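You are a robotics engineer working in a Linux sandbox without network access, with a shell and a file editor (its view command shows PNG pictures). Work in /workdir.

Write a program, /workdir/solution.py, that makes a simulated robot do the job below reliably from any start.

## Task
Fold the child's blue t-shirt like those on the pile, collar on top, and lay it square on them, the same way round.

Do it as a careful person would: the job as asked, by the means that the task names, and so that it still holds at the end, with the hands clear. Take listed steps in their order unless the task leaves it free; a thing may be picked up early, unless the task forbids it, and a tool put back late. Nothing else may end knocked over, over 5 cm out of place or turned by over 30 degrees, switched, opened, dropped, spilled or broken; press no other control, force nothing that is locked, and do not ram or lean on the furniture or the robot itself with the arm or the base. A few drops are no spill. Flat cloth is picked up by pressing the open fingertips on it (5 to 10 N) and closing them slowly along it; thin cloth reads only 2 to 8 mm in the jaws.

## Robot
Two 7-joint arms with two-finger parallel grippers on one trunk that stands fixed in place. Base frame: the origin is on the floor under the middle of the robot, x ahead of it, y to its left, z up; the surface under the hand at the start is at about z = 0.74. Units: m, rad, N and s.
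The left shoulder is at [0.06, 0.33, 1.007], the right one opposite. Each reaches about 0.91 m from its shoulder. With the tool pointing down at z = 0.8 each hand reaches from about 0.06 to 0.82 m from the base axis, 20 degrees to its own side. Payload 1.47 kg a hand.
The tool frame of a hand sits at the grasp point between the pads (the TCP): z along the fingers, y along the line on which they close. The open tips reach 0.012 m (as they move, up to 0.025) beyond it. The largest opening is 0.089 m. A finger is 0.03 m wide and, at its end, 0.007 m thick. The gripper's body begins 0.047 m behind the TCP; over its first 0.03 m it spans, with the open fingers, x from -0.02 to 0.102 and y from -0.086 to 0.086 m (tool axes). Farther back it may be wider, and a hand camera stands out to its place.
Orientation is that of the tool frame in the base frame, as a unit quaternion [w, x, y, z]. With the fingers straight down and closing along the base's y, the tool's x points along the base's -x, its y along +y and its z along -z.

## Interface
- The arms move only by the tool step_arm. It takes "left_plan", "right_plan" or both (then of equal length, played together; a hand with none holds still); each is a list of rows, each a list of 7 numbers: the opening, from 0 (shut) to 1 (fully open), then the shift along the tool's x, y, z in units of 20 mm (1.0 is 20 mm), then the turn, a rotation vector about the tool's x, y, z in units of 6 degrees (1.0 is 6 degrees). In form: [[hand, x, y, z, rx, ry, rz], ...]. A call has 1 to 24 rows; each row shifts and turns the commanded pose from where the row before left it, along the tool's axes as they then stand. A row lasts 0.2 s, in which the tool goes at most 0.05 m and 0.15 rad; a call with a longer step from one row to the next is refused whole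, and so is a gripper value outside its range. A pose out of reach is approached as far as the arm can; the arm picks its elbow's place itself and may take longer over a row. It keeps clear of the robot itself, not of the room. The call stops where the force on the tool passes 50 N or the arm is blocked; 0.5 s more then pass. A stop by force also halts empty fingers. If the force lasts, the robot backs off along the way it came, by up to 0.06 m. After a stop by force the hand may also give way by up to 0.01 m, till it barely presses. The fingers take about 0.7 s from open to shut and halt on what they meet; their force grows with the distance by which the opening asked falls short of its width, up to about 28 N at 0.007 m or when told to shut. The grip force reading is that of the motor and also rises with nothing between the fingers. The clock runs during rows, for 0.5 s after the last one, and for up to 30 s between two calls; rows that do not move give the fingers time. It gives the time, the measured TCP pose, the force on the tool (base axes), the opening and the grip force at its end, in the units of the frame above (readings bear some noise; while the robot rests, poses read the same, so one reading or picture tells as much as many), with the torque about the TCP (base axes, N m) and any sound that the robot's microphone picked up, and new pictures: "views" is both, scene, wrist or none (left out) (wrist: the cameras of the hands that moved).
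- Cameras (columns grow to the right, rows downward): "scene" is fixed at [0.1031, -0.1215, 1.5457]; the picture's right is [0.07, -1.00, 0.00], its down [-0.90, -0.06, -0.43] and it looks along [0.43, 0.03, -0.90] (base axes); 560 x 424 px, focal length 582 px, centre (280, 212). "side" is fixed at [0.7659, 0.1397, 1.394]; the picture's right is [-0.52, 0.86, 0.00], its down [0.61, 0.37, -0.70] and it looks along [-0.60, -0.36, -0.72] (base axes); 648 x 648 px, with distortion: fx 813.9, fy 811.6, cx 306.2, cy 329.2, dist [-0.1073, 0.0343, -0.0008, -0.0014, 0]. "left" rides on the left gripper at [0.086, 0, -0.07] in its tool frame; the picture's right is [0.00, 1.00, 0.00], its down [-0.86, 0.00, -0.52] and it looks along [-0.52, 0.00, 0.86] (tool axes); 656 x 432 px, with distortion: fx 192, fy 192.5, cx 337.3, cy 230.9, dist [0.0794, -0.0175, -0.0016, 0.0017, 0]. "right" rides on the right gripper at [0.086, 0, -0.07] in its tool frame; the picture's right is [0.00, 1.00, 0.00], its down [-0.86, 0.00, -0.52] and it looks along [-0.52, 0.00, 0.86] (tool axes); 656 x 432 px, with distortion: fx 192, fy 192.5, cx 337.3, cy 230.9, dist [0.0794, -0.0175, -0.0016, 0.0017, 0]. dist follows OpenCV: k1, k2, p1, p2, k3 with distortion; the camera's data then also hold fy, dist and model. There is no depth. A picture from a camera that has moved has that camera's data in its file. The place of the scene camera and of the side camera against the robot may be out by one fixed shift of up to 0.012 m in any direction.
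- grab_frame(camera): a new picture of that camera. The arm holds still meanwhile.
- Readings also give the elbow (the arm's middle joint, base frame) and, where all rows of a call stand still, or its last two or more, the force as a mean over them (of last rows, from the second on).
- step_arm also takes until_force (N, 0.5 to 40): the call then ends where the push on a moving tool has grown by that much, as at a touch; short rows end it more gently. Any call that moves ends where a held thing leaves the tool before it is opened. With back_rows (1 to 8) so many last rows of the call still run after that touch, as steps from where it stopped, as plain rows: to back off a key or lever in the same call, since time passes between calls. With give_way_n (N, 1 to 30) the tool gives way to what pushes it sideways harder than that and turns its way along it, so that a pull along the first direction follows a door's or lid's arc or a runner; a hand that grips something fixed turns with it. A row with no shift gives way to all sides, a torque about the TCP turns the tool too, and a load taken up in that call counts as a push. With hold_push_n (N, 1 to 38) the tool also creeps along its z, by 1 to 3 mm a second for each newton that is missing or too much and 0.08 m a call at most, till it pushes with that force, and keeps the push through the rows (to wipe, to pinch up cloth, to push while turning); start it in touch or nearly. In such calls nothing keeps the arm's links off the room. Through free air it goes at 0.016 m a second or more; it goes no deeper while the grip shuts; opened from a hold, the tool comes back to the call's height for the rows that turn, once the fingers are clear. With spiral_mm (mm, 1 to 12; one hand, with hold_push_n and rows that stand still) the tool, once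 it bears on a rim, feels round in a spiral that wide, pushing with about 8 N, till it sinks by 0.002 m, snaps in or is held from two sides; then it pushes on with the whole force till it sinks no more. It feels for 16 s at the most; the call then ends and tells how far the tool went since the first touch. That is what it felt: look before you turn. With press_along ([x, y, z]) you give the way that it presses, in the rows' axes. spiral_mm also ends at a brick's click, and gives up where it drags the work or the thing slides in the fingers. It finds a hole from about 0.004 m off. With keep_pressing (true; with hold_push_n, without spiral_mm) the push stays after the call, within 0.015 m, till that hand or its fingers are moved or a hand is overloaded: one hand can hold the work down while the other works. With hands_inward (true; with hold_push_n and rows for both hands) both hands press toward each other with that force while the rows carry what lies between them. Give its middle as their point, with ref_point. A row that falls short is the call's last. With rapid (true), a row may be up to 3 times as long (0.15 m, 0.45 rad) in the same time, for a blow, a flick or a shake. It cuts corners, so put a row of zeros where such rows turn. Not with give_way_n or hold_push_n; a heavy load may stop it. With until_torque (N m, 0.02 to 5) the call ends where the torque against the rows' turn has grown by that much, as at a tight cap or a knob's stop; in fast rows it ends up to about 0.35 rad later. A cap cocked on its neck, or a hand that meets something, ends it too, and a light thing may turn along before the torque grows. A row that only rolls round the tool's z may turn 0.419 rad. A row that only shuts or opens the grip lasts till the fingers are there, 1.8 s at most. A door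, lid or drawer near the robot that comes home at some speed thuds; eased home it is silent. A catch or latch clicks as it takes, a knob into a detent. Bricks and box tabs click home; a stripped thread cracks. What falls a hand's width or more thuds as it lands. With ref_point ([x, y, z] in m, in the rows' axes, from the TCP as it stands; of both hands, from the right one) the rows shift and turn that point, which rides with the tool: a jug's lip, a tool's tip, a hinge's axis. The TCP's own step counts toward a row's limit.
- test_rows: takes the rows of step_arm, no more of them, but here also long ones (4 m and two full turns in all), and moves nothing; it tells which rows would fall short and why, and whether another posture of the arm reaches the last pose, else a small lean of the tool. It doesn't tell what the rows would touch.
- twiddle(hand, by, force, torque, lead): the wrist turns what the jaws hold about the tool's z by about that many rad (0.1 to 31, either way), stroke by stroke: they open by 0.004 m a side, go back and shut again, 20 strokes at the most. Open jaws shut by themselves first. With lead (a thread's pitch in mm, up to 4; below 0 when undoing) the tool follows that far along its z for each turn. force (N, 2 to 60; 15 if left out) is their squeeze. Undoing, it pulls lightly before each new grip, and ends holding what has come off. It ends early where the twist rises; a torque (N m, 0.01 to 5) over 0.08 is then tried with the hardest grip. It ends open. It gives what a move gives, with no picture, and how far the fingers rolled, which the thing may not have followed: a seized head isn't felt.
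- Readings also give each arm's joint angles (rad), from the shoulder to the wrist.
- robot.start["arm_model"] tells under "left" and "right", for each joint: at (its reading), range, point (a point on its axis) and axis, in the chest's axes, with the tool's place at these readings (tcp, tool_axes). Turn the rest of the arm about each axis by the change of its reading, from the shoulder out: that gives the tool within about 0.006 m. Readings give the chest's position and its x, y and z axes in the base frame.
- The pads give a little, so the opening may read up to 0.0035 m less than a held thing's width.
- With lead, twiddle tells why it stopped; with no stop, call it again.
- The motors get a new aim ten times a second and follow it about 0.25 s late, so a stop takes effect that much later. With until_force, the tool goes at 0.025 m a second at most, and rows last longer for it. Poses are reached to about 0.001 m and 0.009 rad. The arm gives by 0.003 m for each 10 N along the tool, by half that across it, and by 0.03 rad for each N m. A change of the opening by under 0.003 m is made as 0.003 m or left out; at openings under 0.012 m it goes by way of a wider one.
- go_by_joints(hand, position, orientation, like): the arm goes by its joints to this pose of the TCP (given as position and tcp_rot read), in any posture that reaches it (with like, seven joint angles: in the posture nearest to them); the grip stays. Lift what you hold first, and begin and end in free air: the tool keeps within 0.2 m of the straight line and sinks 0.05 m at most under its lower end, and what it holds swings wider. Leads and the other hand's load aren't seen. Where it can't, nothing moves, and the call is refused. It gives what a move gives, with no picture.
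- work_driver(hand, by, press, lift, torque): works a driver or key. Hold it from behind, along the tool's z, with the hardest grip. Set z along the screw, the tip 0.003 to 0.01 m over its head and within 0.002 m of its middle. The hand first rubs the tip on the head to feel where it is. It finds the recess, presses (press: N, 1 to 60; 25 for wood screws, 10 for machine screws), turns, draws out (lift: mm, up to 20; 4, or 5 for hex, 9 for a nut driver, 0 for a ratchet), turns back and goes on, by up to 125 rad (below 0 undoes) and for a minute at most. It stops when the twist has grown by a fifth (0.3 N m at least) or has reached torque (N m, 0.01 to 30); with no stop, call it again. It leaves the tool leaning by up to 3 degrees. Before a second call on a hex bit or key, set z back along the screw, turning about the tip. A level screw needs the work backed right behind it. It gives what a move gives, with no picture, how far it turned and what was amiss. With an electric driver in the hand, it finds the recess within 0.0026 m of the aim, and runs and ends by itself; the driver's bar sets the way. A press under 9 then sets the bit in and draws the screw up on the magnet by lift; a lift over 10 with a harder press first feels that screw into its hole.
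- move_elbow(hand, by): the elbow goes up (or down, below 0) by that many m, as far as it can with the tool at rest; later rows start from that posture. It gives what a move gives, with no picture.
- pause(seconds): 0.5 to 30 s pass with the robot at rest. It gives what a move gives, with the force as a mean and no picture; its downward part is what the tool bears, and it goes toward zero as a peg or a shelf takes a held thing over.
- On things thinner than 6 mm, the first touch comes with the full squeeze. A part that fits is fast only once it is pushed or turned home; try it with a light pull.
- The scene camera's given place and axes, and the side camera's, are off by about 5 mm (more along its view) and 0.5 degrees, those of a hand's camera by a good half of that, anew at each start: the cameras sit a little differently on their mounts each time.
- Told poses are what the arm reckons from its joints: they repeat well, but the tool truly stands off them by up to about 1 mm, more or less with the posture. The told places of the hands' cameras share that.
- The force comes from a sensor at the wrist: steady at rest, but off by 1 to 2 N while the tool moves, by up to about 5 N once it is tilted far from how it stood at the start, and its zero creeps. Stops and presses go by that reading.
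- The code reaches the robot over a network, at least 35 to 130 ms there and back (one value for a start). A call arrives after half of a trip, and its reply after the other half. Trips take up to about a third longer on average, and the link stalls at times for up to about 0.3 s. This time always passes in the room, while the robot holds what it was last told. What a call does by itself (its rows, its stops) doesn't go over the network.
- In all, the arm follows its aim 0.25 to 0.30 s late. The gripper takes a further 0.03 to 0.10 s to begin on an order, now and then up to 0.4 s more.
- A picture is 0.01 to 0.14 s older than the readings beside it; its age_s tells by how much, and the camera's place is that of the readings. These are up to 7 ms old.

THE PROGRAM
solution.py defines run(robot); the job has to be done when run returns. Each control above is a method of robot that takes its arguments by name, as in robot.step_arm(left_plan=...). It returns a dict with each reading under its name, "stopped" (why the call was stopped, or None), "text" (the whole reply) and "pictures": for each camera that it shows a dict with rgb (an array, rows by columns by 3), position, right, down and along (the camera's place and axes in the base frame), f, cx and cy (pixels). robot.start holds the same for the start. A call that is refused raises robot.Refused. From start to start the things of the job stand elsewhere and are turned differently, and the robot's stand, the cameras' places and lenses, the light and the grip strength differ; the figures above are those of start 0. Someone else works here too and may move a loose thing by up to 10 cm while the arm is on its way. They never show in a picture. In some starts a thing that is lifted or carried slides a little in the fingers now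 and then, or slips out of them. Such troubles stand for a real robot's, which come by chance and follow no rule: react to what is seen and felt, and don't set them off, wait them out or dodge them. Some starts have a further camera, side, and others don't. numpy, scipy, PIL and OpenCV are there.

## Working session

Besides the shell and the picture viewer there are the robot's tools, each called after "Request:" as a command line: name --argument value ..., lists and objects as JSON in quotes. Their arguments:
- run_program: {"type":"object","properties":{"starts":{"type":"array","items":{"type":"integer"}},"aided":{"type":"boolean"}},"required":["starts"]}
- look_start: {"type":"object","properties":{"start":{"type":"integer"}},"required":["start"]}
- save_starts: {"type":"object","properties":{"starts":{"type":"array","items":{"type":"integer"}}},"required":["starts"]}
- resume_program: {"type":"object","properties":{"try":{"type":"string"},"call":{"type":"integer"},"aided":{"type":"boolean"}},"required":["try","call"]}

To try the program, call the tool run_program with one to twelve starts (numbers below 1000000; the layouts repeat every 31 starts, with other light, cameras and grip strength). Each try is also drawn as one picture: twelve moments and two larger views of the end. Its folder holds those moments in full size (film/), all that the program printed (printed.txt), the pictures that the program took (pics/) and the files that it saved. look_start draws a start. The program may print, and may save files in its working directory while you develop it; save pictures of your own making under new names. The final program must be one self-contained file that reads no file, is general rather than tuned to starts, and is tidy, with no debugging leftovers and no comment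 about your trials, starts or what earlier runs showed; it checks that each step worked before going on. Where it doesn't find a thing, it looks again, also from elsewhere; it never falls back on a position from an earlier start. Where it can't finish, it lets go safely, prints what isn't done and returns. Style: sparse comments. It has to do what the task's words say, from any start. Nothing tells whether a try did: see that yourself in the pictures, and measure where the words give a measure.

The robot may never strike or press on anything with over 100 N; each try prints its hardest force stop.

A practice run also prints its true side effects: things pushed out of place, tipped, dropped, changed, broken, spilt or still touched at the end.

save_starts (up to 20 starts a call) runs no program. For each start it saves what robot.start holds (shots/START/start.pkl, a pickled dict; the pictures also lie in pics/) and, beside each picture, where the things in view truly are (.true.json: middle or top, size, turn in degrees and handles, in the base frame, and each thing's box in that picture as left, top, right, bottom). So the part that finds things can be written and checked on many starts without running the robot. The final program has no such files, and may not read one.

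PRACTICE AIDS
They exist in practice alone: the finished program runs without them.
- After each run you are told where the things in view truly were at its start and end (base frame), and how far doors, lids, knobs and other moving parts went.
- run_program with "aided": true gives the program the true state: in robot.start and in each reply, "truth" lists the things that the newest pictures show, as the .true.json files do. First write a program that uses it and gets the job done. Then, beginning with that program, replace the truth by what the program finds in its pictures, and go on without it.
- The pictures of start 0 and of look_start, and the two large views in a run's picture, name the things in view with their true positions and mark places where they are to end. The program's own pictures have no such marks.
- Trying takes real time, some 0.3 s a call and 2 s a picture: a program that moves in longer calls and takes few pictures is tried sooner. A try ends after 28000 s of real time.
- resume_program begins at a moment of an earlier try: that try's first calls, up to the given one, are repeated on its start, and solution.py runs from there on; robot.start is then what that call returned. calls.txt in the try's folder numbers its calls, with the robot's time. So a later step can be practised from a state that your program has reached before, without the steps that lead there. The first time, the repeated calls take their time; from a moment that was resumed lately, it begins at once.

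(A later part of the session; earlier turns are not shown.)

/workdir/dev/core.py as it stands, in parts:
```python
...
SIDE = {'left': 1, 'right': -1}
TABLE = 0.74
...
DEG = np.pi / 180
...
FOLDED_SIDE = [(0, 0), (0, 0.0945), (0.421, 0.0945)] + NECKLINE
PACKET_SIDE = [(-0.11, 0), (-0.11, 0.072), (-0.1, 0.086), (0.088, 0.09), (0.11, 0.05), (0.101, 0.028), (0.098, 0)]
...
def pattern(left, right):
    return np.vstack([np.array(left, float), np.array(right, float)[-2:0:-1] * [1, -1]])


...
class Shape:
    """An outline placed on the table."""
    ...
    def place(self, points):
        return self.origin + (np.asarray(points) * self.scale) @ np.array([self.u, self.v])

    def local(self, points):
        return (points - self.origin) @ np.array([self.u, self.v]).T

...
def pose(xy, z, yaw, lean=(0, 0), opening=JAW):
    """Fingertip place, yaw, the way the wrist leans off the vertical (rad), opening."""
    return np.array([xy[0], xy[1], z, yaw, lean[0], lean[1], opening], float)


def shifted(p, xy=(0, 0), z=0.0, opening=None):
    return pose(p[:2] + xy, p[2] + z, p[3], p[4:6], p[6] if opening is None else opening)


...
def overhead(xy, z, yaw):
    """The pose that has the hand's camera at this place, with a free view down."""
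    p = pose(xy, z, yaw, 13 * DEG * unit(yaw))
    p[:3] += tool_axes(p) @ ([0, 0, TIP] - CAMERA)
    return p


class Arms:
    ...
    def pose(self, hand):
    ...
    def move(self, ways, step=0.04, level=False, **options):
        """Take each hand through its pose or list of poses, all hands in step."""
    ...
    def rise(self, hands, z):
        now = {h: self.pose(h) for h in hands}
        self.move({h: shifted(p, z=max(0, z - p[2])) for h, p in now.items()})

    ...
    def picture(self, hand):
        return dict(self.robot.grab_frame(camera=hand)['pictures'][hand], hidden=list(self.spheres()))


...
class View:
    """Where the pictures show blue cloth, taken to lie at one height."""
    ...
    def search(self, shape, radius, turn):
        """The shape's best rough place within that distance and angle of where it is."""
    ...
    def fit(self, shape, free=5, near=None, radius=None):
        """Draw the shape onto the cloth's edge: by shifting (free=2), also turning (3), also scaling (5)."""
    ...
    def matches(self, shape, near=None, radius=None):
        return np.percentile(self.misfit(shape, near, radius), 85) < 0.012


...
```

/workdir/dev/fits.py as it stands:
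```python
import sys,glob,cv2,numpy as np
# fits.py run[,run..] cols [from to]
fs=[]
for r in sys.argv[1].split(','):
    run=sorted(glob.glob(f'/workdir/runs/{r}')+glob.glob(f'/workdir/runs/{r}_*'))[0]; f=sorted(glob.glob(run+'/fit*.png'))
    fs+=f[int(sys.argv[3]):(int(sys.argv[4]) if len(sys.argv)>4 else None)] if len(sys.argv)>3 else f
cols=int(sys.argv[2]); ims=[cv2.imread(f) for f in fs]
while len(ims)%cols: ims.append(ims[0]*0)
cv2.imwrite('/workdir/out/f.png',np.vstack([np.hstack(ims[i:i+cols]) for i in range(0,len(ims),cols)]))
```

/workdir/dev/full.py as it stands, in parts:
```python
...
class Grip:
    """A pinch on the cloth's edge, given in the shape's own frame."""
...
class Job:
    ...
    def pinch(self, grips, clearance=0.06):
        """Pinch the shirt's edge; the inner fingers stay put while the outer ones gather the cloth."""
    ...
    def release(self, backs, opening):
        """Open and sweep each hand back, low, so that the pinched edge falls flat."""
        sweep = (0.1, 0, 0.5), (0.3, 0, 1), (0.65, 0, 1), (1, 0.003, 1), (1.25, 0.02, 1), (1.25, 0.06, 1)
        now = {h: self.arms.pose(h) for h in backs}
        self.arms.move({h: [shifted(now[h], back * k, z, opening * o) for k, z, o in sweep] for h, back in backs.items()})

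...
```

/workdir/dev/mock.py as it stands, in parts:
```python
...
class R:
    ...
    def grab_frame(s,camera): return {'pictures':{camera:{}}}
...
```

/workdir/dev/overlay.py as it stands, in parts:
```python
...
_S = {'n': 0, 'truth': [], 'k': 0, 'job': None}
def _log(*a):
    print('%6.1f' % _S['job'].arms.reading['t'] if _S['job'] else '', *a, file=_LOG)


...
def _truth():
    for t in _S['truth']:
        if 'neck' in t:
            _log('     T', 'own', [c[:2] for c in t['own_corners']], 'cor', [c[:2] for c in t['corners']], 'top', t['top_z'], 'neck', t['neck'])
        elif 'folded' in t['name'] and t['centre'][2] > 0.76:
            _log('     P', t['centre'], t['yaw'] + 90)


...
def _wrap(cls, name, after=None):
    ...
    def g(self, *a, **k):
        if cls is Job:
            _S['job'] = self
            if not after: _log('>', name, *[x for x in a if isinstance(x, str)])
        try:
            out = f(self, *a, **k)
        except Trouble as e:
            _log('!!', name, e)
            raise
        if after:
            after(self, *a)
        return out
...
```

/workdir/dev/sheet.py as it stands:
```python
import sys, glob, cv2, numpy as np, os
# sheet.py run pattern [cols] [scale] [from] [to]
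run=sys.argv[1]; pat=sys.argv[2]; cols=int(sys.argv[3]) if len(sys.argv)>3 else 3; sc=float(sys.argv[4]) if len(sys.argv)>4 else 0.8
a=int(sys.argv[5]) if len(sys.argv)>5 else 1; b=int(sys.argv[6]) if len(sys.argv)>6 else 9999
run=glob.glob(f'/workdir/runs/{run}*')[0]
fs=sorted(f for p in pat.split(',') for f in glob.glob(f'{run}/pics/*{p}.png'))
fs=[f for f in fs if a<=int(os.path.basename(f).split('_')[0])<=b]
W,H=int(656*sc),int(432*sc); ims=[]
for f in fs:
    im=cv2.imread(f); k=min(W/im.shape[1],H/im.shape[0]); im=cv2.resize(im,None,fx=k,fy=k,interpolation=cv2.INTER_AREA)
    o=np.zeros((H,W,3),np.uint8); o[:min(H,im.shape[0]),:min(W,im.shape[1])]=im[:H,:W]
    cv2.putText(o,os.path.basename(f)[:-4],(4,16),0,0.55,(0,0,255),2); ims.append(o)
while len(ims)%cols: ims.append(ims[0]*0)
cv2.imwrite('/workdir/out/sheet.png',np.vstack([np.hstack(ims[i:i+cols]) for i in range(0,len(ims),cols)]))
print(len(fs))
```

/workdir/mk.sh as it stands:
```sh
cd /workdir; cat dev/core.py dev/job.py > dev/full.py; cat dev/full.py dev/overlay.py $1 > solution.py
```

```bash
cd /workdir; cat runs/018_start13/log.txt | cut -c1-230; tail -8 runs/018_start18/log.txt | cut -c1-200; tail -3 runs/018_start18/calls.txt | cut -c1-400; python dev/fits.py 018_start13 5
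```

```text
   7.1    fit 1 pics [1, 2] (0.302 0.185) -9.3 size 0.449 0.523 h 0.742 mis [0.0009, 0.0012, 0.0035] 812 
   7.1   shirt (0.302 0.185) -9.3 size 0.449 0.523 h 0.742
   7.1      T own [[0.275, 0.02], [0.331, 0.349], [0.687, 0.374], [0.601, -0.123]] cor [[0.275, 0.02], [0.601, -0.123], [0.687, 0.374], [0.331, 0.349]] top 0.748 neck [0.731, 0.111, 0.742]
   7.1      P [0.523, -0.287, 0.771] -17.0
  15.6    fit 2 pics [7] (0.527 -0.288) -16.0 size 0.219 0.183 h 0.771 mis [0.0009, 0.0013, 0.0049] 372 
  15.6   pile (0.527 -0.288) -16.0 size 0.219 0.183 h 0.771
  15.6      T own [[0.275, 0.02], [0.331, 0.349], [0.687, 0.374], [0.601, -0.123]] cor [[0.275, 0.02], [0.601, -0.123], [0.687, 0.374], [0.331, 0.349]] top 0.748 neck [0.731, 0.111, 0.742]
  15.6      P [0.523, -0.287, 0.771] -17.0
  20.3    fit 3 pics [8, 9] (0.302 0.185) -9.3 size 0.449 0.523 h 0.742 mis [0.0009, 0.0012, 0.0034] 794 
  20.3   shirt (0.302 0.185) -9.3 size 0.449 0.523 h 0.742
  20.3      T own [[0.275, 0.02], [0.331, 0.349], [0.687, 0.374], [0.601, -0.123]] cor [[0.275, 0.02], [0.601, -0.123], [0.687, 0.374], [0.331, 0.349]] top 0.748 neck [0.731, 0.111, 0.742]
  20.3      P [0.523, -0.287, 0.771] -17.0
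  20.3 > fold_side right
  23.8    fit 4 pics [10] (0.298 0.185) -9.3 size 0.449 0.523 h 0.742 mis [0.0008, 0.0011, 0.0013] 97 
  23.8    fit 5 pics [11] (0.302 0.178) -9.3 size 0.449 0.523 h 0.742 mis [0.0008, 0.0012, 0.0046] 80 
  26.6       call 27 l tip [0.291, 0.029, 0.741] F [-0.5, -1.0, 1.6] w 0.0355 r tip [0.605, -0.119, 0.742] F [-2.2, -0.8, 5.0] w 0.0355 
  27.9       call 28 l tip [0.291, 0.029, 0.741] F [-1.3, 0.0, 5.3] w 0.0355 r tip [0.605, -0.119, 0.742] F [-3.3, -1.2, 6.9] w 0.0355 
  27.9    fit 6 pics [12] (0.294 0.185) -9.3 size 0.449 0.523 h 0.742 mis [0.0007, 0.0009, 0.0012] 37 
  27.9    fit 7 pics [13] (0.301 0.177) -9.3 size 0.449 0.523 h 0.742 mis [0.0008, 0.0011, 0.0013] 36 
  30.8       call 31 l tip [0.294, 0.044, 0.741] F [-0.5, -1.2, 6.7] w 0.0053 r tip [0.606, -0.104, 0.741] F [0.1, -2.0, 5.7] w 0.0020 
  33.9       call 32 l tip [0.305, 0.117, 0.749] F [0.3, 0.0, 1.4] w 0.0053 r tip [0.645, 0.145, 0.748] F [0.0, 0.7, 1.9] w 0.0020 
  40.1    fit 8 pics [14, 15] (0.302 0.183) -7.2 size 0.449 0.356 h 0.742 mis [0.0026, 0.0066, 0.0198] 718 
  40.1   shirt (0.302 0.183) -7.2 size 0.449 0.356 h 0.742
  40.1      T own [[0.303, 0.143], [0.333, 0.349], [0.689, 0.37], [0.643, 0.175]] cor [[0.293, 0.09], [0.711, 0.042], [0.689, 0.37], [0.333, 0.349]] top 0.764 neck [0.733, 0.136, 0.742]
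  40.1      P [0.523, -0.287, 0.771] -17.0
  40.1 > fold_side left
  40.1 > slide left
  46.4       call 40 l tip [0.485, 0.16, 0.744] F [0.1, -0.2, 0.1] w 0.0887 
  47.8       call 41 l tip [0.485, 0.16, 0.736] F [0.3, -0.1, 0.2] w 0.0887 
  49.1       call 42 l tip [0.486, 0.16, 0.73] F [-0.8, 0.4, 4.3] w 0.0887 
  51.1       call 43 l tip [0.487, 0.0, 0.729] F [-0.3, 2.1, 5.1] w 0.0892 
  56.1    fit 9 pics [16, 17] (0.298 -0.005) 3.9 size 0.449 0.356 h 0.742 mis [0.0011, 0.005, 0.0183] 693 
  56.1   shirt (0.298 -0.005) 3.9 size 0.449 0.356 h 0.742
  56.1      T own [[0.309, -0.04], [0.307, 0.172], [0.624, 0.268], [0.634, 0.052]] cor [[0.307, 0.172], [0.307, -0.094], [0.728, -0.07], [0.624, 0.268]] top 0.761 neck [0.732, 0.028, 0.742]
  56.1      P [0.523, -0.287, 0.771] -17.0
  60.1    fit 10 pics [18] (0.293 -0.003) 3.9 size 0.449 0.356 h 0.742 mis [0.0009, 0.0015, 0.0048] 74 
  60.1    fit 11 pics [19] (0.314 0.001) 3.9 size 0.449 0.356 h 0.742 mis [0.0009, 0.0021, 0.0045] 93 
  62.9       call 52 l tip [0.624, 0.264, 0.742] F [0.4, 0.1, 0.4] w 0.0352 r tip [0.322, 0.157, 0.742] F [-0.9, 0.4, 1.3] w 0.0352 
  64.2       call 53 l tip [0.624, 0.265, 0.741] F [-2.6, 1.1, 6.7] w 0.0355 r tip [0.322, 0.158, 0.741] F [-1.9, 0.4, 6.0] w 0.0352 
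  64.2    fit 12 pics [20] (0.291 -0.002) 3.9 size 0.449 0.356 h 0.742 mis [0.0008, 0.0012, 0.0015] 33 
  64.2    fit 13 pics [21] (0.311 -0.001) 3.9 size 0.449 0.356 h 0.742 mis [0.0008, 0.0021, 0.0031] 39 
  67.3       call 56 l tip [0.623, 0.249, 0.741] F [0.5, 1.5, 5.4] w 0.0027 r tip [0.324, 0.143, 0.742] F [-0.1, 1.7, 4.8] w 0.0041 
  71.0       call 57 l tip [0.64, -0.002, 0.749] F [0.0, 0.1, 0.3] w 0.0027 r tip [0.329, 0.066, 0.748] F [0.3, 0.0, 0.4] w 0.0041 
  77.0    fit 14 pics [22, 23] (0.300 -0.002) 3.7 size 0.449 0.188 h 0.742 mis [0.0023, 0.0063, 0.0098] 563 
  77.0   shirt (0.300 -0.002) 3.7 size 0.449 0.188 h 0.742
  77.0      T own [[0.308, -0.04], [0.317, 0.03], [0.64, -0.019], [0.635, 0.052]] cor [[0.301, 0.089], [0.307, -0.094], [0.726, -0.074], [0.715, 0.121]] top 0.766 neck [0.732, 0.024, 0.742]
  77.0      P [0.523, -0.287, 0.771] -17.0
  77.0 > fold_across
  77.0 > slide left
  84.3       call 65 l tip [0.483, 0.01, 0.744] F [0.1, 0.2, 0.2] w 0.0887 
  85.7       call 66 l tip [0.483, 0.01, 0.736] F [0.2, 0.4, 0.0] w 0.0887 
  87.1       call 67 l tip [0.483, 0.009, 0.729] F [-0.6, 1.4, 5.6] w 0.0887 
  88.4       call 68 l tip [0.411, -0.0, 0.729] F [2.1, -0.2, 4.4] w 0.0892 
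  93.9    fit 15 pics [24, 25] (0.226 0.000) 0.2 size 0.449 0.188 h 0.742 mis [0.0025, 0.0068, 0.0094] 566 
  93.9   shirt (0.226 0.000) 0.2 size 0.449 0.188 h 0.742
  93.9      T own [[0.234, -0.042], [0.247, 0.034], [0.567, -0.037], [0.566, 0.034]] cor [[0.235, 0.094], [0.231, -0.095], [0.649, -0.098], [0.652, 0.097]] top 0.766 neck [0.662, -0.001, 0.742]
  93.9      P [0.523, -0.287, 0.771] -17.0
 100.9    fit 16 pics [26] (0.224 -0.001) 0.2 size 0.449 0.188 h 0.742 mis [0.001, 0.003, 0.0195] 77 
 100.9    fit 17 pics [27] (0.224 -0.004) 0.2 size 0.449 0.188 h 0.742 mis [0.001, 0.0015, 0.0028] 76 
 104.5       call 78 l tip [0.651, 0.066, 0.743] F [-0.3, 0.7, 3.8] w 0.0384 r tip [0.652, -0.067, 0.742] F [0.3, -1.2, 5.3] w 0.0388 
 104.5    fit 18 pics [28] (0.224 -0.003) 0.2 size 0.449 0.188 h 0.742 mis [0.001, 0.0018, 0.0044] 65 
 104.5    fit 19 pics [29] (0.224 -0.003) 0.2 size 0.449 0.188 h 0.742 mis [0.001, 0.0025, 0.0037] 67 
 107.4       call 81 l tip [0.635, 0.065, 0.743] F [2.0, 0.1, 5.6] w 0.0048 r tip [0.635, -0.067, 0.744] F [1.5, 0.3, 4.8] w 0.0048 
 113.1       call 82 l tip [0.275, 0.064, 0.753] F [0.0, -0.3, 0.6] w 0.0027 r tip [0.276, -0.071, 0.755] F [-0.1, 0.7, 0.5] w 0.0020 
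 126.2    fit 20 pics [30] (0.362 -0.004) 183.5 size 0.237 0.214 h 0.758 mis [0.0018, 0.0107, 0.0279] 414 
 126.2   shirt (0.362 -0.004) 183.5 size 0.237 0.214 h 0.758
 126.2      T own [[0.3, -0.036], [0.315, 0.037], [0.351, -0.008], [0.408, 0.009]] cor [[0.255, 0.092], [0.275, -0.089], [0.469, -0.096], [0.468, 0.108]] top 0.784 neck [0.244, -0.007, 0.741]
 126.2      P [0.523, -0.287, 0.771] -17.0
 126.2 > set_behind_pile
 126.2 > slide right
 135.6       call 93 r tip [0.388, -0.002, 0.752] F [0.0, -0.1, 0.3] w 0.0887 
 137.0       call 94 r tip [0.388, -0.002, 0.744] F [0.1, 0.1, 0.9] w 0.0887 
 138.3       call 95 r tip [0.388, -0.002, 0.739] F [-0.4, 0.1, 1.8] w 0.0887 
 139.7       call 96 r tip [0.388, -0.002, 0.738] F [-0.5, 0.3, 3.4] w 0.0887 
 145.1       call 97 r tip [0.688, -0.058, 0.74] F [-1.0, -0.6, 2.6] w 0.0887 
 149.2       call 98 r tip [0.773, -0.358, 0.737] F [1.3, 0.4, 2.7] w 0.0896 
 152.7    fit 21 pics [31] (0.807 -0.353) -3.2 size 0.232 0.209 h 0.758 mis [0.002, 0.0073, 0.021] 406 
 152.7   shirt (0.807 -0.353) -3.2 size 0.232 0.209 h 0.758
 152.7      T own [[0.863, -0.318], [0.845, -0.39], [0.807, -0.34], [0.751, -0.353]] cor [[0.68, -0.446], [0.895, -0.454], [0.894, -0.272], [0.702, -0.241]] top 0.78 neck [0.915, -0.355, 0.742]
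 152.7      P [0.523, -0.287, 0.771] -17.0
 152.7 > slide right
 156.9       call 104 r tip [0.782, -0.352, 0.75] F [0.0, 0.1, -0.1] w 0.0887 
 158.3       call 105 r tip [0.783, -0.352, 0.74] F [-0.1, 0.0, 0.5] w 0.0887 
 159.6       call 106 r tip [0.784, -0.351, 0.737] F [-1.0, -0.1, 3.8] w 0.0887 
 160.6       call 107 r tip [0.772, -0.357, 0.737] F [1.1, 0.9, 3.5] w 0.0887 
 164.2    fit 22 pics [32] (0.796 -0.363) -14.9 size 0.232 0.209 h 0.758 mis [0.0017, 0.0072, 0.0211] 406 
 164.2   shirt (0.796 -0.363) -14.9 size 0.232 0.209 h 0.758
 164.2      T own [[0.857, -0.341], [0.824, -0.408], [0.798, -0.351], [0.741, -0.353]] cor [[0.653, -0.43], [0.861, -0.48], [0.897, -0.302], [0.714, -0.233]] top 0.781 neck [0.901, -0.388, 0.742]
 164.2      P [0.523, -0.287, 0.771] -17.0
 164.2 > draw_onto_pile
 168.9    fit 23 pics [33] (0.787 -0.366) -14.9 size 0.232 0.209 h 0.758 mis [0.0008, 0.001, 0.0014] 57 
 171.9       call 114 r tip [0.688, -0.34, 0.744] F [-1.2, 0.4, 3.3] w 0.0461 
 171.9    fit 24 pics [34] (0.786 -0.367) -14.9 size 0.232 0.209 h 0.758 mis [0.001, 0.0015, 0.0047] 49 
 174.5       call 116 r tip [0.709, -0.345, 0.743] F [-2.0, 0.6, 6.0] w 0.0080 
 178.9       call 117 r tip [0.431, -0.268, 0.791] F [0.3, 0.1, -0.5] w 0.0071 
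 185.0      T own [[0.59, -0.284], [0.56, -0.341], [0.533, -0.281], [0.472, -0.282]] cor [[0.383, -0.35], [0.582, -0.421], [0.638, -0.251], [0.461, -0.159]] top 0.818 neck [0.632, -0.334, 0.78]
 185.0      P [0.521, -0.287, 0.771] -17.0
  24.9    fit 3 pics [8, 9] (0.260 -0.002) 11.3 size 0.442 0.521 h 0.742 mis [0.0009, 0.0014, 0.0053] 803 
  24.9   shirt (0.260 -0.002) 11.3 size 0.442 0.521 h 0.742
  24.9      T own [[0.288, -0.161], [0.225, 0.166], [0.549, 0.316], [0.645, -0.18]] cor [[0.225, 0.166], [0.288, -0.161], [0.645, -0.18], [0.549, 0.316]] top 0.748 neck [0.683, 0.085, 0.742]
  24.9      P [0.341, -0.431, 0.771] 3.0
  24.9 > fold_side right
  29.0 !! fold_side the left hand fell short of its aim
  29.0      T own [[0.288, -0.161], [0.225, 0.166], [0.549, 0.316], [0.645, -0.18]] cor [[0.225, 0.166], [0.288, -0.161], [0.645, -0.18], [0.549, 0.316]] top 0.748 neck [0.683, 0.085, 0.742]
  29.0      P [0.341, -0.431, 0.771] 3.0
21 25.0 s grab_frame
22 25.1 s grab_frame
23 29.0 s step_arm
```

View /workdir/out/f.png

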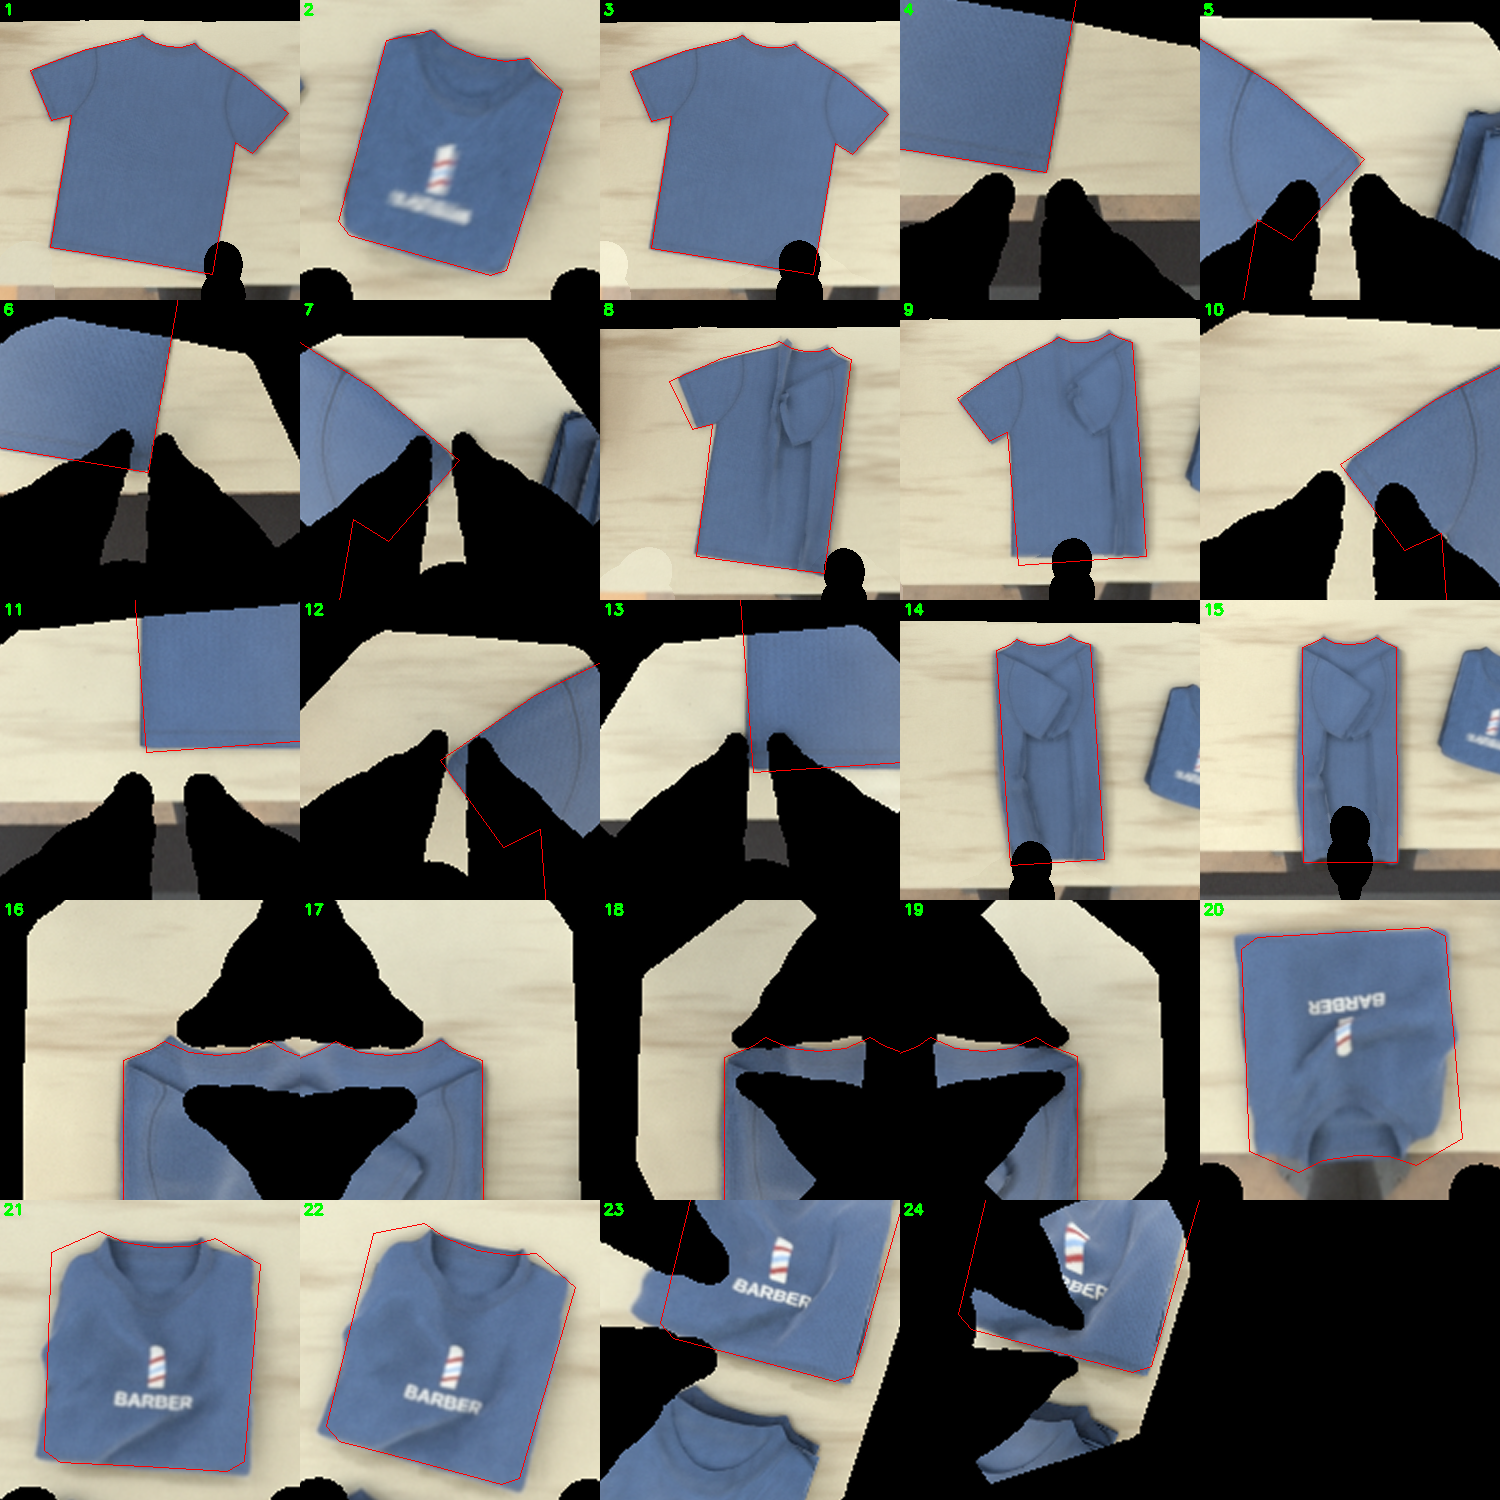

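View /workdir/runs/018_start13/film.png

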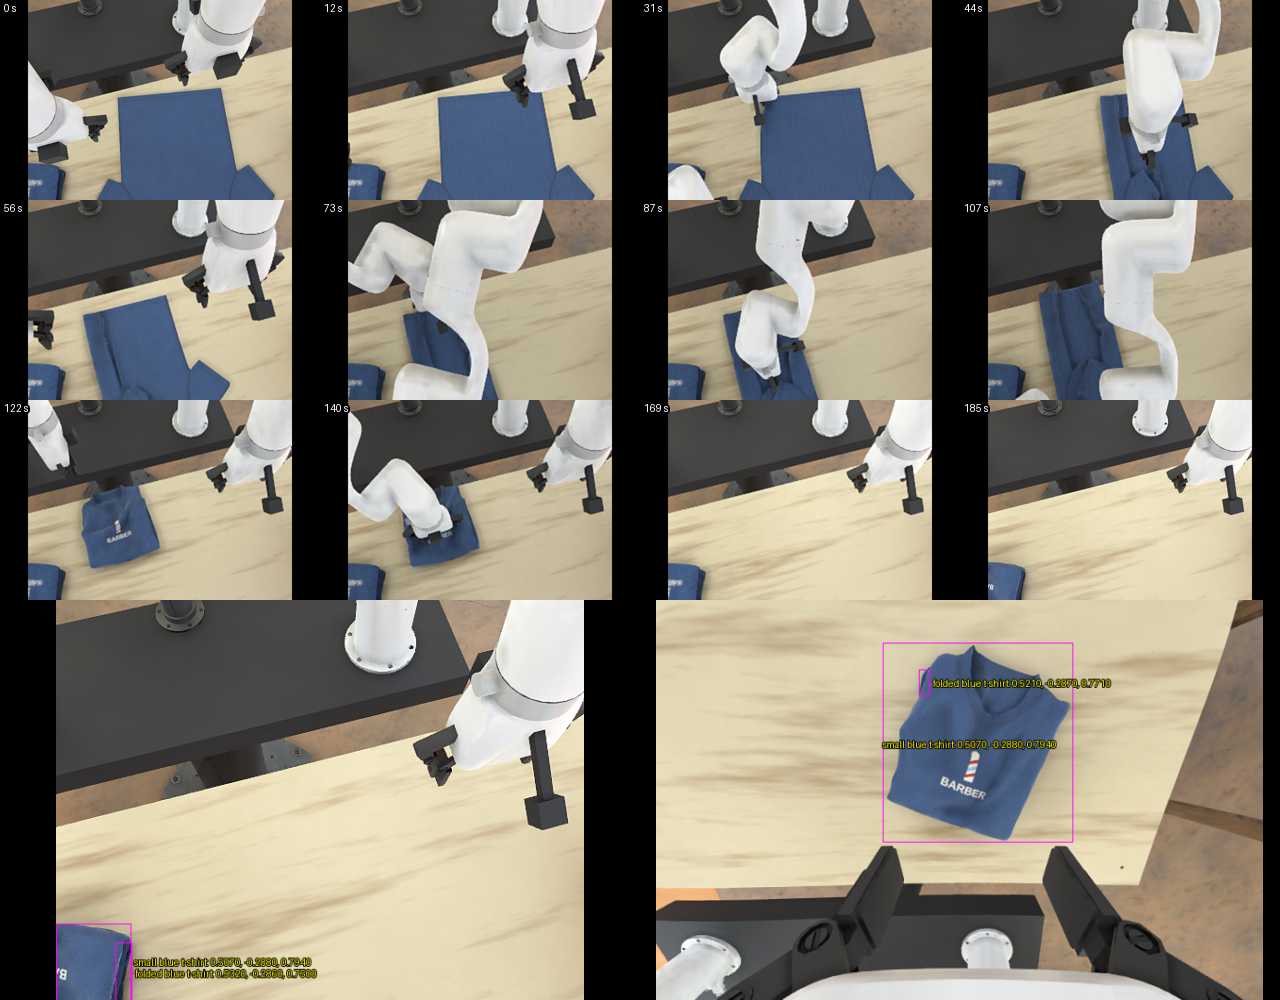

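```bash
cd /workdir; grep -v "fit\|P \[" runs/018_start12/log.txt | cut -c1-230 | tail -32; python dev/fits.py 018_start12 5 5; python - <<'E'
import json,glob
print(open('runs/018_start18/calls.txt').read()[-100:]); print(glob.glob('runs/018_start18/*'))
E
```

```text
  17.2   pile (0.457 -0.424) 15.9 size 0.217 0.181 h 0.765
  17.2      T own [[0.242, -0.108], [0.245, 0.225], [0.592, 0.309], [0.588, -0.196]] cor [[0.245, 0.225], [0.242, -0.108], [0.588, -0.196], [0.592, 0.309]] top 0.749 neck [0.678, 0.056, 0.742]
  22.7   shirt (0.245 0.058) -0.1 size 0.444 0.512 h 0.742
  22.7      T own [[0.242, -0.108], [0.245, 0.225], [0.592, 0.309], [0.588, -0.196]] cor [[0.245, 0.225], [0.242, -0.108], [0.588, -0.196], [0.592, 0.309]] top 0.749 neck [0.678, 0.056, 0.742]
  22.7 > fold_side right
  29.8       call 27 l tip [0.259, -0.101, 0.743] F [-0.6, 0.2, 3.6] w 0.0347 r tip [0.588, -0.185, 0.742] F [-1.2, 0.2, 2.0] w 0.0347 
  31.2       call 28 l tip [0.259, -0.101, 0.742] F [-1.6, -0.3, 5.7] w 0.0351 r tip [0.589, -0.186, 0.742] F [-2.6, -0.8, 6.2] w 0.0351 
  34.2       call 31 l tip [0.26, -0.087, 0.743] F [0.2, -2.0, 5.4] w 0.0031 r tip [0.587, -0.17, 0.741] F [0.0, -1.7, 6.2] w 0.0027 
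  37.2       call 32 l tip [0.259, -0.011, 0.751] F [0.3, 0.0, 1.1] w 0.0031 r tip [0.586, 0.072, 0.749] F [-0.3, 0.3, 0.7] w 0.0027 
  43.9   shirt (0.244 0.052) 0.2 size 0.444 0.348 h 0.742
  43.9      T own [[0.25, 0.001], [0.242, 0.221], [0.589, 0.308], [0.582, 0.088]] cor [[0.242, 0.221], [0.244, -0.046], [0.664, -0.044], [0.589, 0.308]] top 0.76 neck [0.676, 0.055, 0.742]
  43.9 > fold_side left
  51.7       call 42 l tip [0.589, 0.3, 0.744] F [-0.4, 0.0, 4.5] w 0.0343 r tip [0.262, 0.214, 0.742] F [-0.6, -0.5, 2.3] w 0.0347 
  53.3       call 43 l tip [0.589, 0.301, 0.743] F [-2.1, 0.9, 6.2] w 0.0347 r tip [0.262, 0.215, 0.741] F [-0.2, 0.5, 5.2] w 0.0351 
  56.3       call 46 l tip [0.587, 0.286, 0.743] F [-0.5, 1.5, 6.7] w 0.0027 r tip [0.262, 0.201, 0.741] F [-0.7, 1.7, 5.6] w 0.0027 
  59.5       call 47 l tip [0.586, 0.04, 0.75] F [0.0, -0.6, 1.0] w 0.0027 r tip [0.262, 0.124, 0.748] F [-0.3, 0.2, 0.4] w 0.0027 
  66.1   shirt (0.241 0.057) -0.3 size 0.444 0.184 h 0.742
  66.1      T own [[0.249, 0.002], [0.252, 0.106], [0.584, 0.019], [0.58, 0.088]] cor [[0.243, 0.158], [0.243, -0.046], [0.661, -0.046], [0.664, 0.154]] top 0.76 neck [0.674, 0.053, 0.742]
  66.1 > fold_across
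  66.1 > slide left
  73.7       call 55 l tip [0.423, 0.056, 0.745] F [0.0, -0.2, 0.2] w 0.0889 
  75.1       call 56 l tip [0.423, 0.056, 0.737] F [0.2, -0.3, 0.2] w 0.0889 
  76.5       call 57 l tip [0.424, 0.056, 0.73] F [-1.2, 1.1, 6.0] w 0.0893 
  77.8       call 58 l tip [0.407, 0.001, 0.731] F [0.2, 1.7, 5.4] w 0.0893 
  83.6   shirt (0.223 -0.001) 3.4 size 0.444 0.184 h 0.742
  83.6      T own [[0.235, -0.049], [0.24, 0.057], [0.57, -0.015], [0.557, 0.053]] cor [[0.234, 0.11], [0.231, -0.097], [0.65, -0.072], [0.631, 0.128]] top 0.76 neck [0.654, 0.029, 0.742]
  93.3       call 68 l tip [0.64, 0.095, 0.745] F [-0.2, 0.6, 5.0] w 0.0382 r tip [0.651, -0.041, 0.742] F [-0.2, -0.7, 4.2] w 0.0382 
  96.3       call 71 l tip [0.625, 0.094, 0.745] F [1.2, -0.1, 4.8] w 0.0047 r tip [0.635, -0.042, 0.743] F [1.4, 0.6, 4.8] w 0.0043 
 101.5       call 72 l tip [0.272, 0.075, 0.753] F [-0.5, -0.9, 0.7] w 0.0023 r tip [0.279, -0.064, 0.754] F [-0.1, 0.4, 1.1] w 0.0023 
 119.8 !! find_packet the folded shirt does not lie as it should
 119.8 !! fold_across the folded shirt does not lie as it should
 119.8      T own [[0.302, -0.054], [0.3, 0.055], [0.402, 0.018], [0.4, 0.017]] cor [[0.256, 0.091], [0.265, -0.081], [0.478, -0.093], [0.462, 0.115]] top 0.791 neck [0.242, 0.005, 0.742]

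19 21.8 s step_arm
20 24.9 s step_arm
21 25.0 s grab_frame
22 25.1 s grab_frame
23 29.0 s step_arm

['runs/018_start18/h009.pkl', 'runs/018_start18/log.txt', 'runs/018_start18/film', 'runs/018_start18/h005.pkl', 'runs/018_start18/h006.pkl', 'runs/018_start18/h004.pkl', 'runs/018_start18/calls.txt', 'runs/018_start18/h008.pkl', 'runs/018_start18/solution.py', 'runs/018_start18/h007.pkl', 'runs/018_start18/fit003.png', 'runs/018_start18/h003.pkl', 'runs/018_start18/h002.pkl', 'runs/018_start18/h001.pkl', 'runs/018_start18/printed.txt', 'runs/018_start18/pics', 'runs/018_start18/fit002.png', 'runs/018_start18/film.png', 'runs/018_start18/fit001.png']
```

View /workdir/out/f.png

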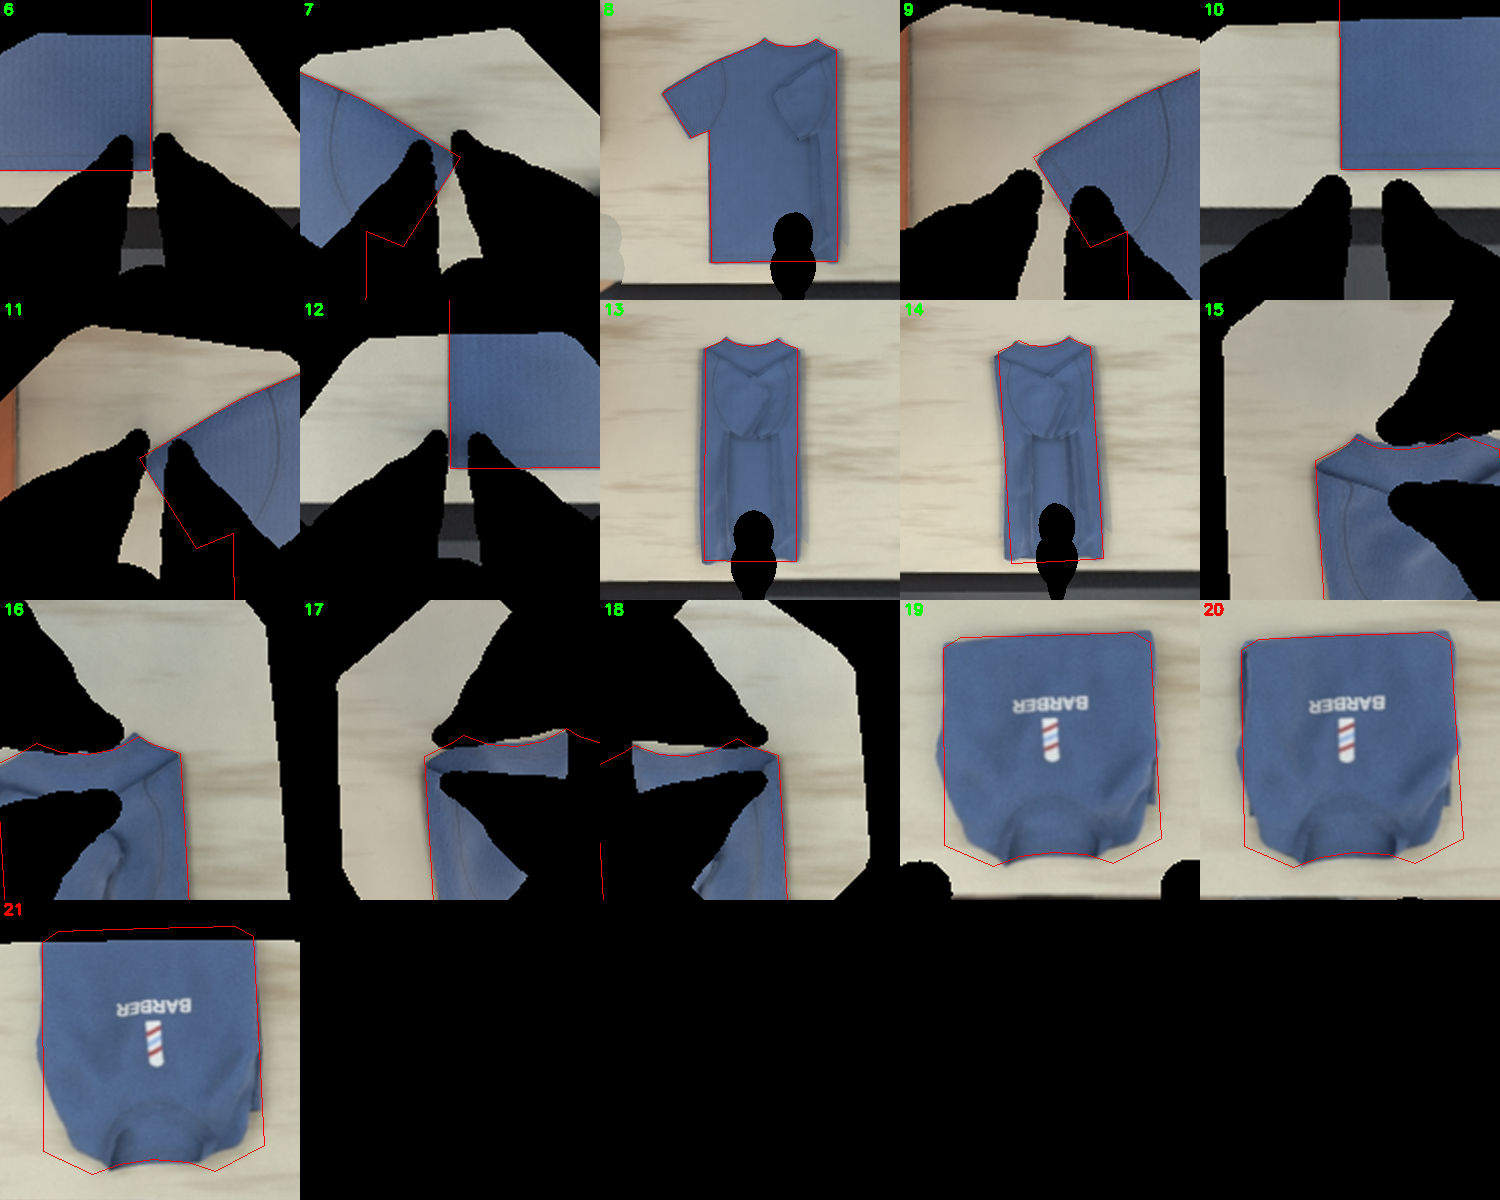

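View /workdir/runs/018_start18/film.png

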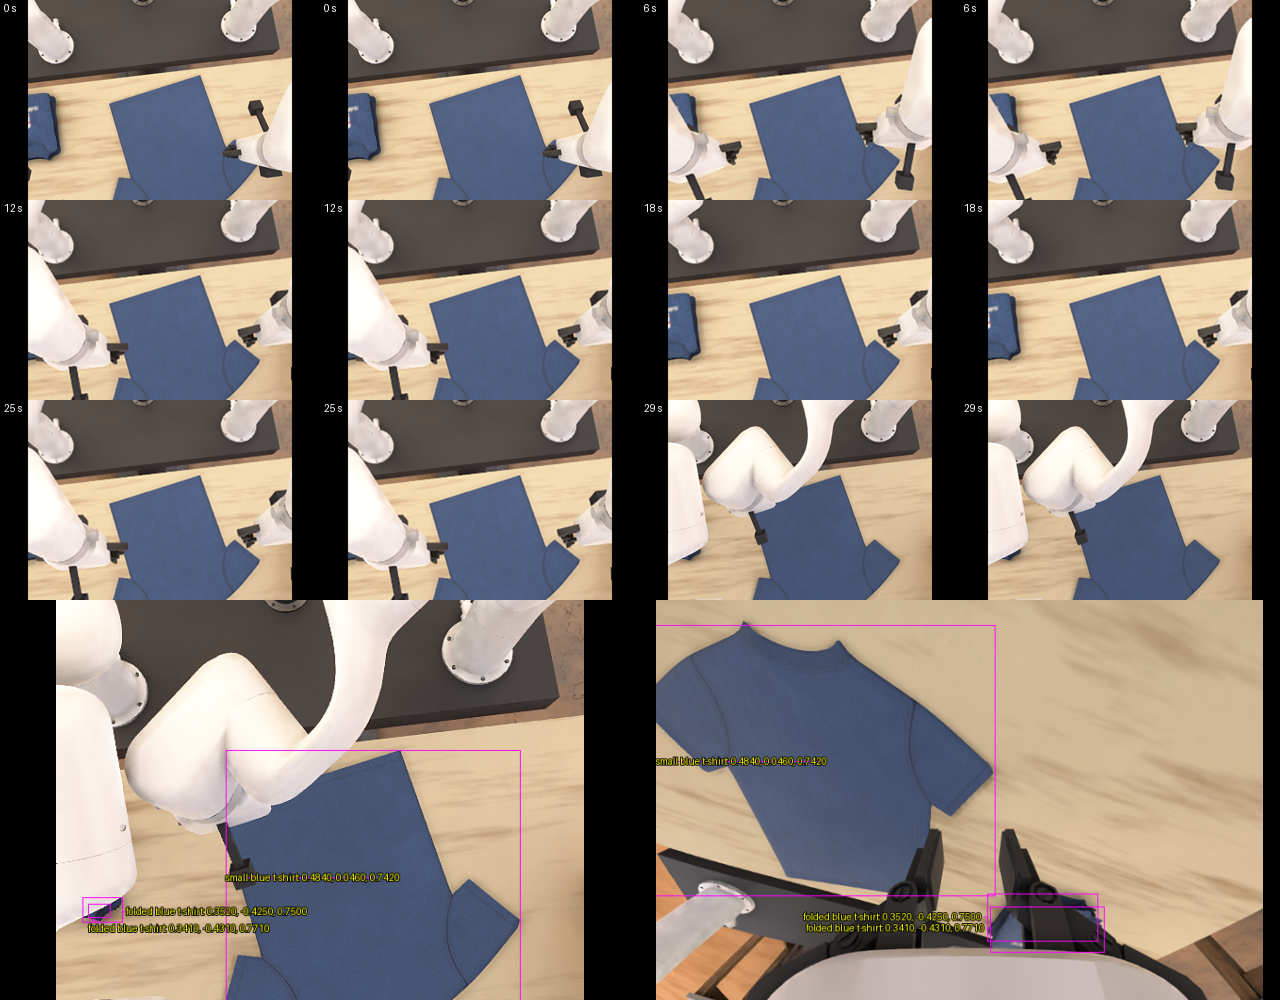

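```bash
cd /workdir; python - <<'E'
s=open('dev/overlay.py').read()
s=s.replace("""            _log('!!', name, e)
""","""            _log('!!', name, e)
            _log(_S['job'].arms.reading['text'][:1500])
""")
open('dev/overlay.py','w').write(s)
E
sed -n 58,66p runs/018_start12/calls.txt
cat > dev/t1.py <<'E'
def setup(robot, pile=(0.457, -0.424, 15.9)):
    j = Job(robot); _S['job'] = j
    j.pile = Shape(pattern(PACKET_SIDE, PACKET_SIDE), np.array(pile[:2]), pile[2] * DEG, np.ones(2), 0.769)
    return j

def snap(j, *cams):
    for c in cams:
        j.arms.picture(c) if c in SIDE else j.arms.robot.grab_frame(camera=c)

def across_v(self, vv=0.066, edge=0.428, crease=0.184, hk=0.75, pw=1.0, spread=0.0, t1=10, loss=0.028, zend=0.012, hem=0.29, sweep=0.035, bite=0.028, cuts=(9, 12), op=0.027):
    grips = {h: Grip((edge, vv * s), 0, 1.5 * np.pi * s, bite, 7 * DEG, 3 * DEG * s) for h, s in SIDE.items()}
    shirt = self.shirt
    self.arms.move({h: shifted(g.pose(shirt, TABLE + 0.2), (-0.08, 0.06 * SIDE[h])) for h, g in grips.items()})
    self.pinch(grips)
    draw = max(0, hem - shirt.origin[0]) * shirt.u
    ways = {}
    for h in SIDE:
        p = self.arms.pose(h)
        radius = shirt.local(p[:2])[0] - crease
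        splay = shirt.v * grips[h].splay
        sp = shirt.v * SIDE[h] * spread
        ways[h] = [shifted(p, z=0.015), shifted(p, draw + sp, 0.015)]
        for k in np.arange(1, 15) / 14:
            c, s = np.cos(k * np.pi), abs(np.sin(k * np.pi))
            ways[h].append(pose(p[:2] + draw + sp + shirt.u * (radius * (np.sign(c) * abs(c) ** pw - 1) + loss * k),
                         p[2] + hk * radius * s ** pw + 0.015 * (1 - k) + zend * k, p[3], splay + shirt.u * (7 - (7 + t1) * k) * DEG, 0))
    for a, b in zip((0,) + cuts, cuts + (99,)):
        self.arms.move({h: w[a:b] for h, w in ways.items()}, step=0.045)
        snap(self, 'left', 'side')
    self.release({h: -sweep * shirt.u for h in SIDE}, op)
    self.shirt = Shape(self.pile.outline, shirt.place((0.085, 0)) + draw, shirt.angle + np.pi, self.pile.scale, TABLE + 0.018)
    self.arms.rise(SIDE, TABLE + 0.16)
    inspect(self)

def inspect(self):
    c = self.shirt.middle
    self.arms.move({'left': pose(c + (0, 0.3), 0.86, 1.5 * np.pi, (0, 0.2)), 'right': overhead(c, TABLE + 0.26, -1.5 * np.pi)})
    snap(self, 'left', 'right', 'side')
    pic = self.arms.picture('right'); _truth()
    v = View([pic], self.shirt.height); v.matches(v.fit(v.search(self.shirt, 0.1, 10 * DEG)))
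E
cat > dev/t.py <<'E'
def trial(robot):
    j = setup(robot)
    j.shirt = Shape(pattern(FOLDED_SIDE, FOLDED_SIDE), np.array([0.223, -0.001]), 3.4 * DEG, np.array([1.009, 0.98]), 0.742)
    across_v(j, vv=0.08, edge=0.424, hk=0.97, pw=1.8, spread=0.003, crease=0.188)
E
sh mk.sh "dev/t1.py dev/t.py"
```

```text
58 77.8 s step_arm
59 80.2 s step_arm
60 83.6 s step_arm
61 83.7 s grab_frame
62 83.8 s grab_frame
63 87.6 s step_arm
64 90.2 s step_arm
65 90.2 s grab_frame
66 90.5 s grab_frame
```

Request:
resume_program --try "018_start12" --call 60 --aided true

```text
start 12: the program ran to its end; ended at 93 s after 7 calls; force stops 0; side effects: child tee is still touched; picture: runs/019_start12/film.png
truly, at the start (base frame, m): small blue t-shirt middle [0.475, 0.057, 0.742], its own corners (two of the hem, then the upper outer ends) [[0.242, -0.108, 0.742], [0.245, 0.225, 0.742], [0.592, 0.309, 0.743], [0.588, -0.196, 0.743]], the middle of its top edge [0.678, 0.056, 0.742], 100% lying open; folded blue t-shirt middle [0.458, -0.428, 0.771], turned -75.0 degrees; folded blue t-shirt middle [0.468, -0.415, 0.75], turned -77.0 degrees
truly, at the end (base frame, m): small blue t-shirt middle [0.455, 0.013, 0.746], its own corners (two of the hem, then the upper outer ends) [[0.235, -0.049, 0.75], [0.24, 0.057, 0.75], [0.57, -0.015, 0.753], [0.558, 0.053, 0.749]], the middle of its top edge [0.654, 0.029, 0.742], 58% lying open; folded blue t-shirt middle [0.468, -0.415, 0.75], turned -77.0 degrees; folded blue t-shirt middle [0.458, -0.428, 0.771], turned -75.0 degrees
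   ~~~~~~~~~~~~~~~~~~~~~~~~~~~~~~~~^^^^^^^
  File "solution.py", line 725, in trial
    across_v(j, vv=0.08, edge=0.424, hk=0.97, pw=1.8, spread=0.003, crease=0.188)
    ~~~~~~~~^^^^^^^^^^^^^^^^^^^^^^^^^^^^^^^^^^^^^^^^^^^^^^^^^^^^^^^^^^^^^^^^^^^^^
  File "solution.py", line 695, in across_v
    self.pinch(grips)
    ~~~~~~~~~~^^^^^^^
  File "solution.py", line 424, in pinch
    self.locate(h, shapes[h], g, 0.015)
    ~~~~~~~~~~~^^^^^^^^^^^^^^^^^^^^^^^^
  File "solution.py", line 413, in locate
    raise Trouble('the shirt is not where it was')
<run_path>.Trouble: the shirt is not where it was
```

```bash
cd /workdir; cat runs/019_start12/log.txt | cut -c1-200; python dev/fits.py 019 4; python dev/sheet.py 019 left,right 2 1
```

```text
  89.8    fit 1 pics [1] (0.220 0.005) 3.4 size 0.444 0.185 h 0.742 mis [0.0007, 0.001, 0.0025] 62 
  89.8    fit 2 pics [2] (0.224 -0.003) 3.4 size 0.444 0.185 h 0.742 mis [0.0007, 0.001, 0.0022] 63 
  92.8       call 6 l tip [0.634, 0.109, 0.744] F [-0.2, 0.8, 6.2] w 0.0382 r tip [0.646, -0.056, 0.742] F [-0.5, -0.4, 4.6] w 0.0382 
  92.8    fit 3 pics [3] (0.219 0.004) 3.4 size 0.444 0.185 h 0.742 mis [0.0013, 0.0157, 0.0281] 36 NO MATCH
  92.8      T own [[0.235, -0.049], [0.24, 0.057], [0.57, -0.015], [0.558, 0.053]] cor [[0.234, 0.11], [0.231, -0.097], [0.647, -0.071], [0.63, 0.127]] top 0.761 neck [0.654, 0.029, 0.742]
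  92.8      P [0.458, -0.428, 0.771] 15.0
3
```

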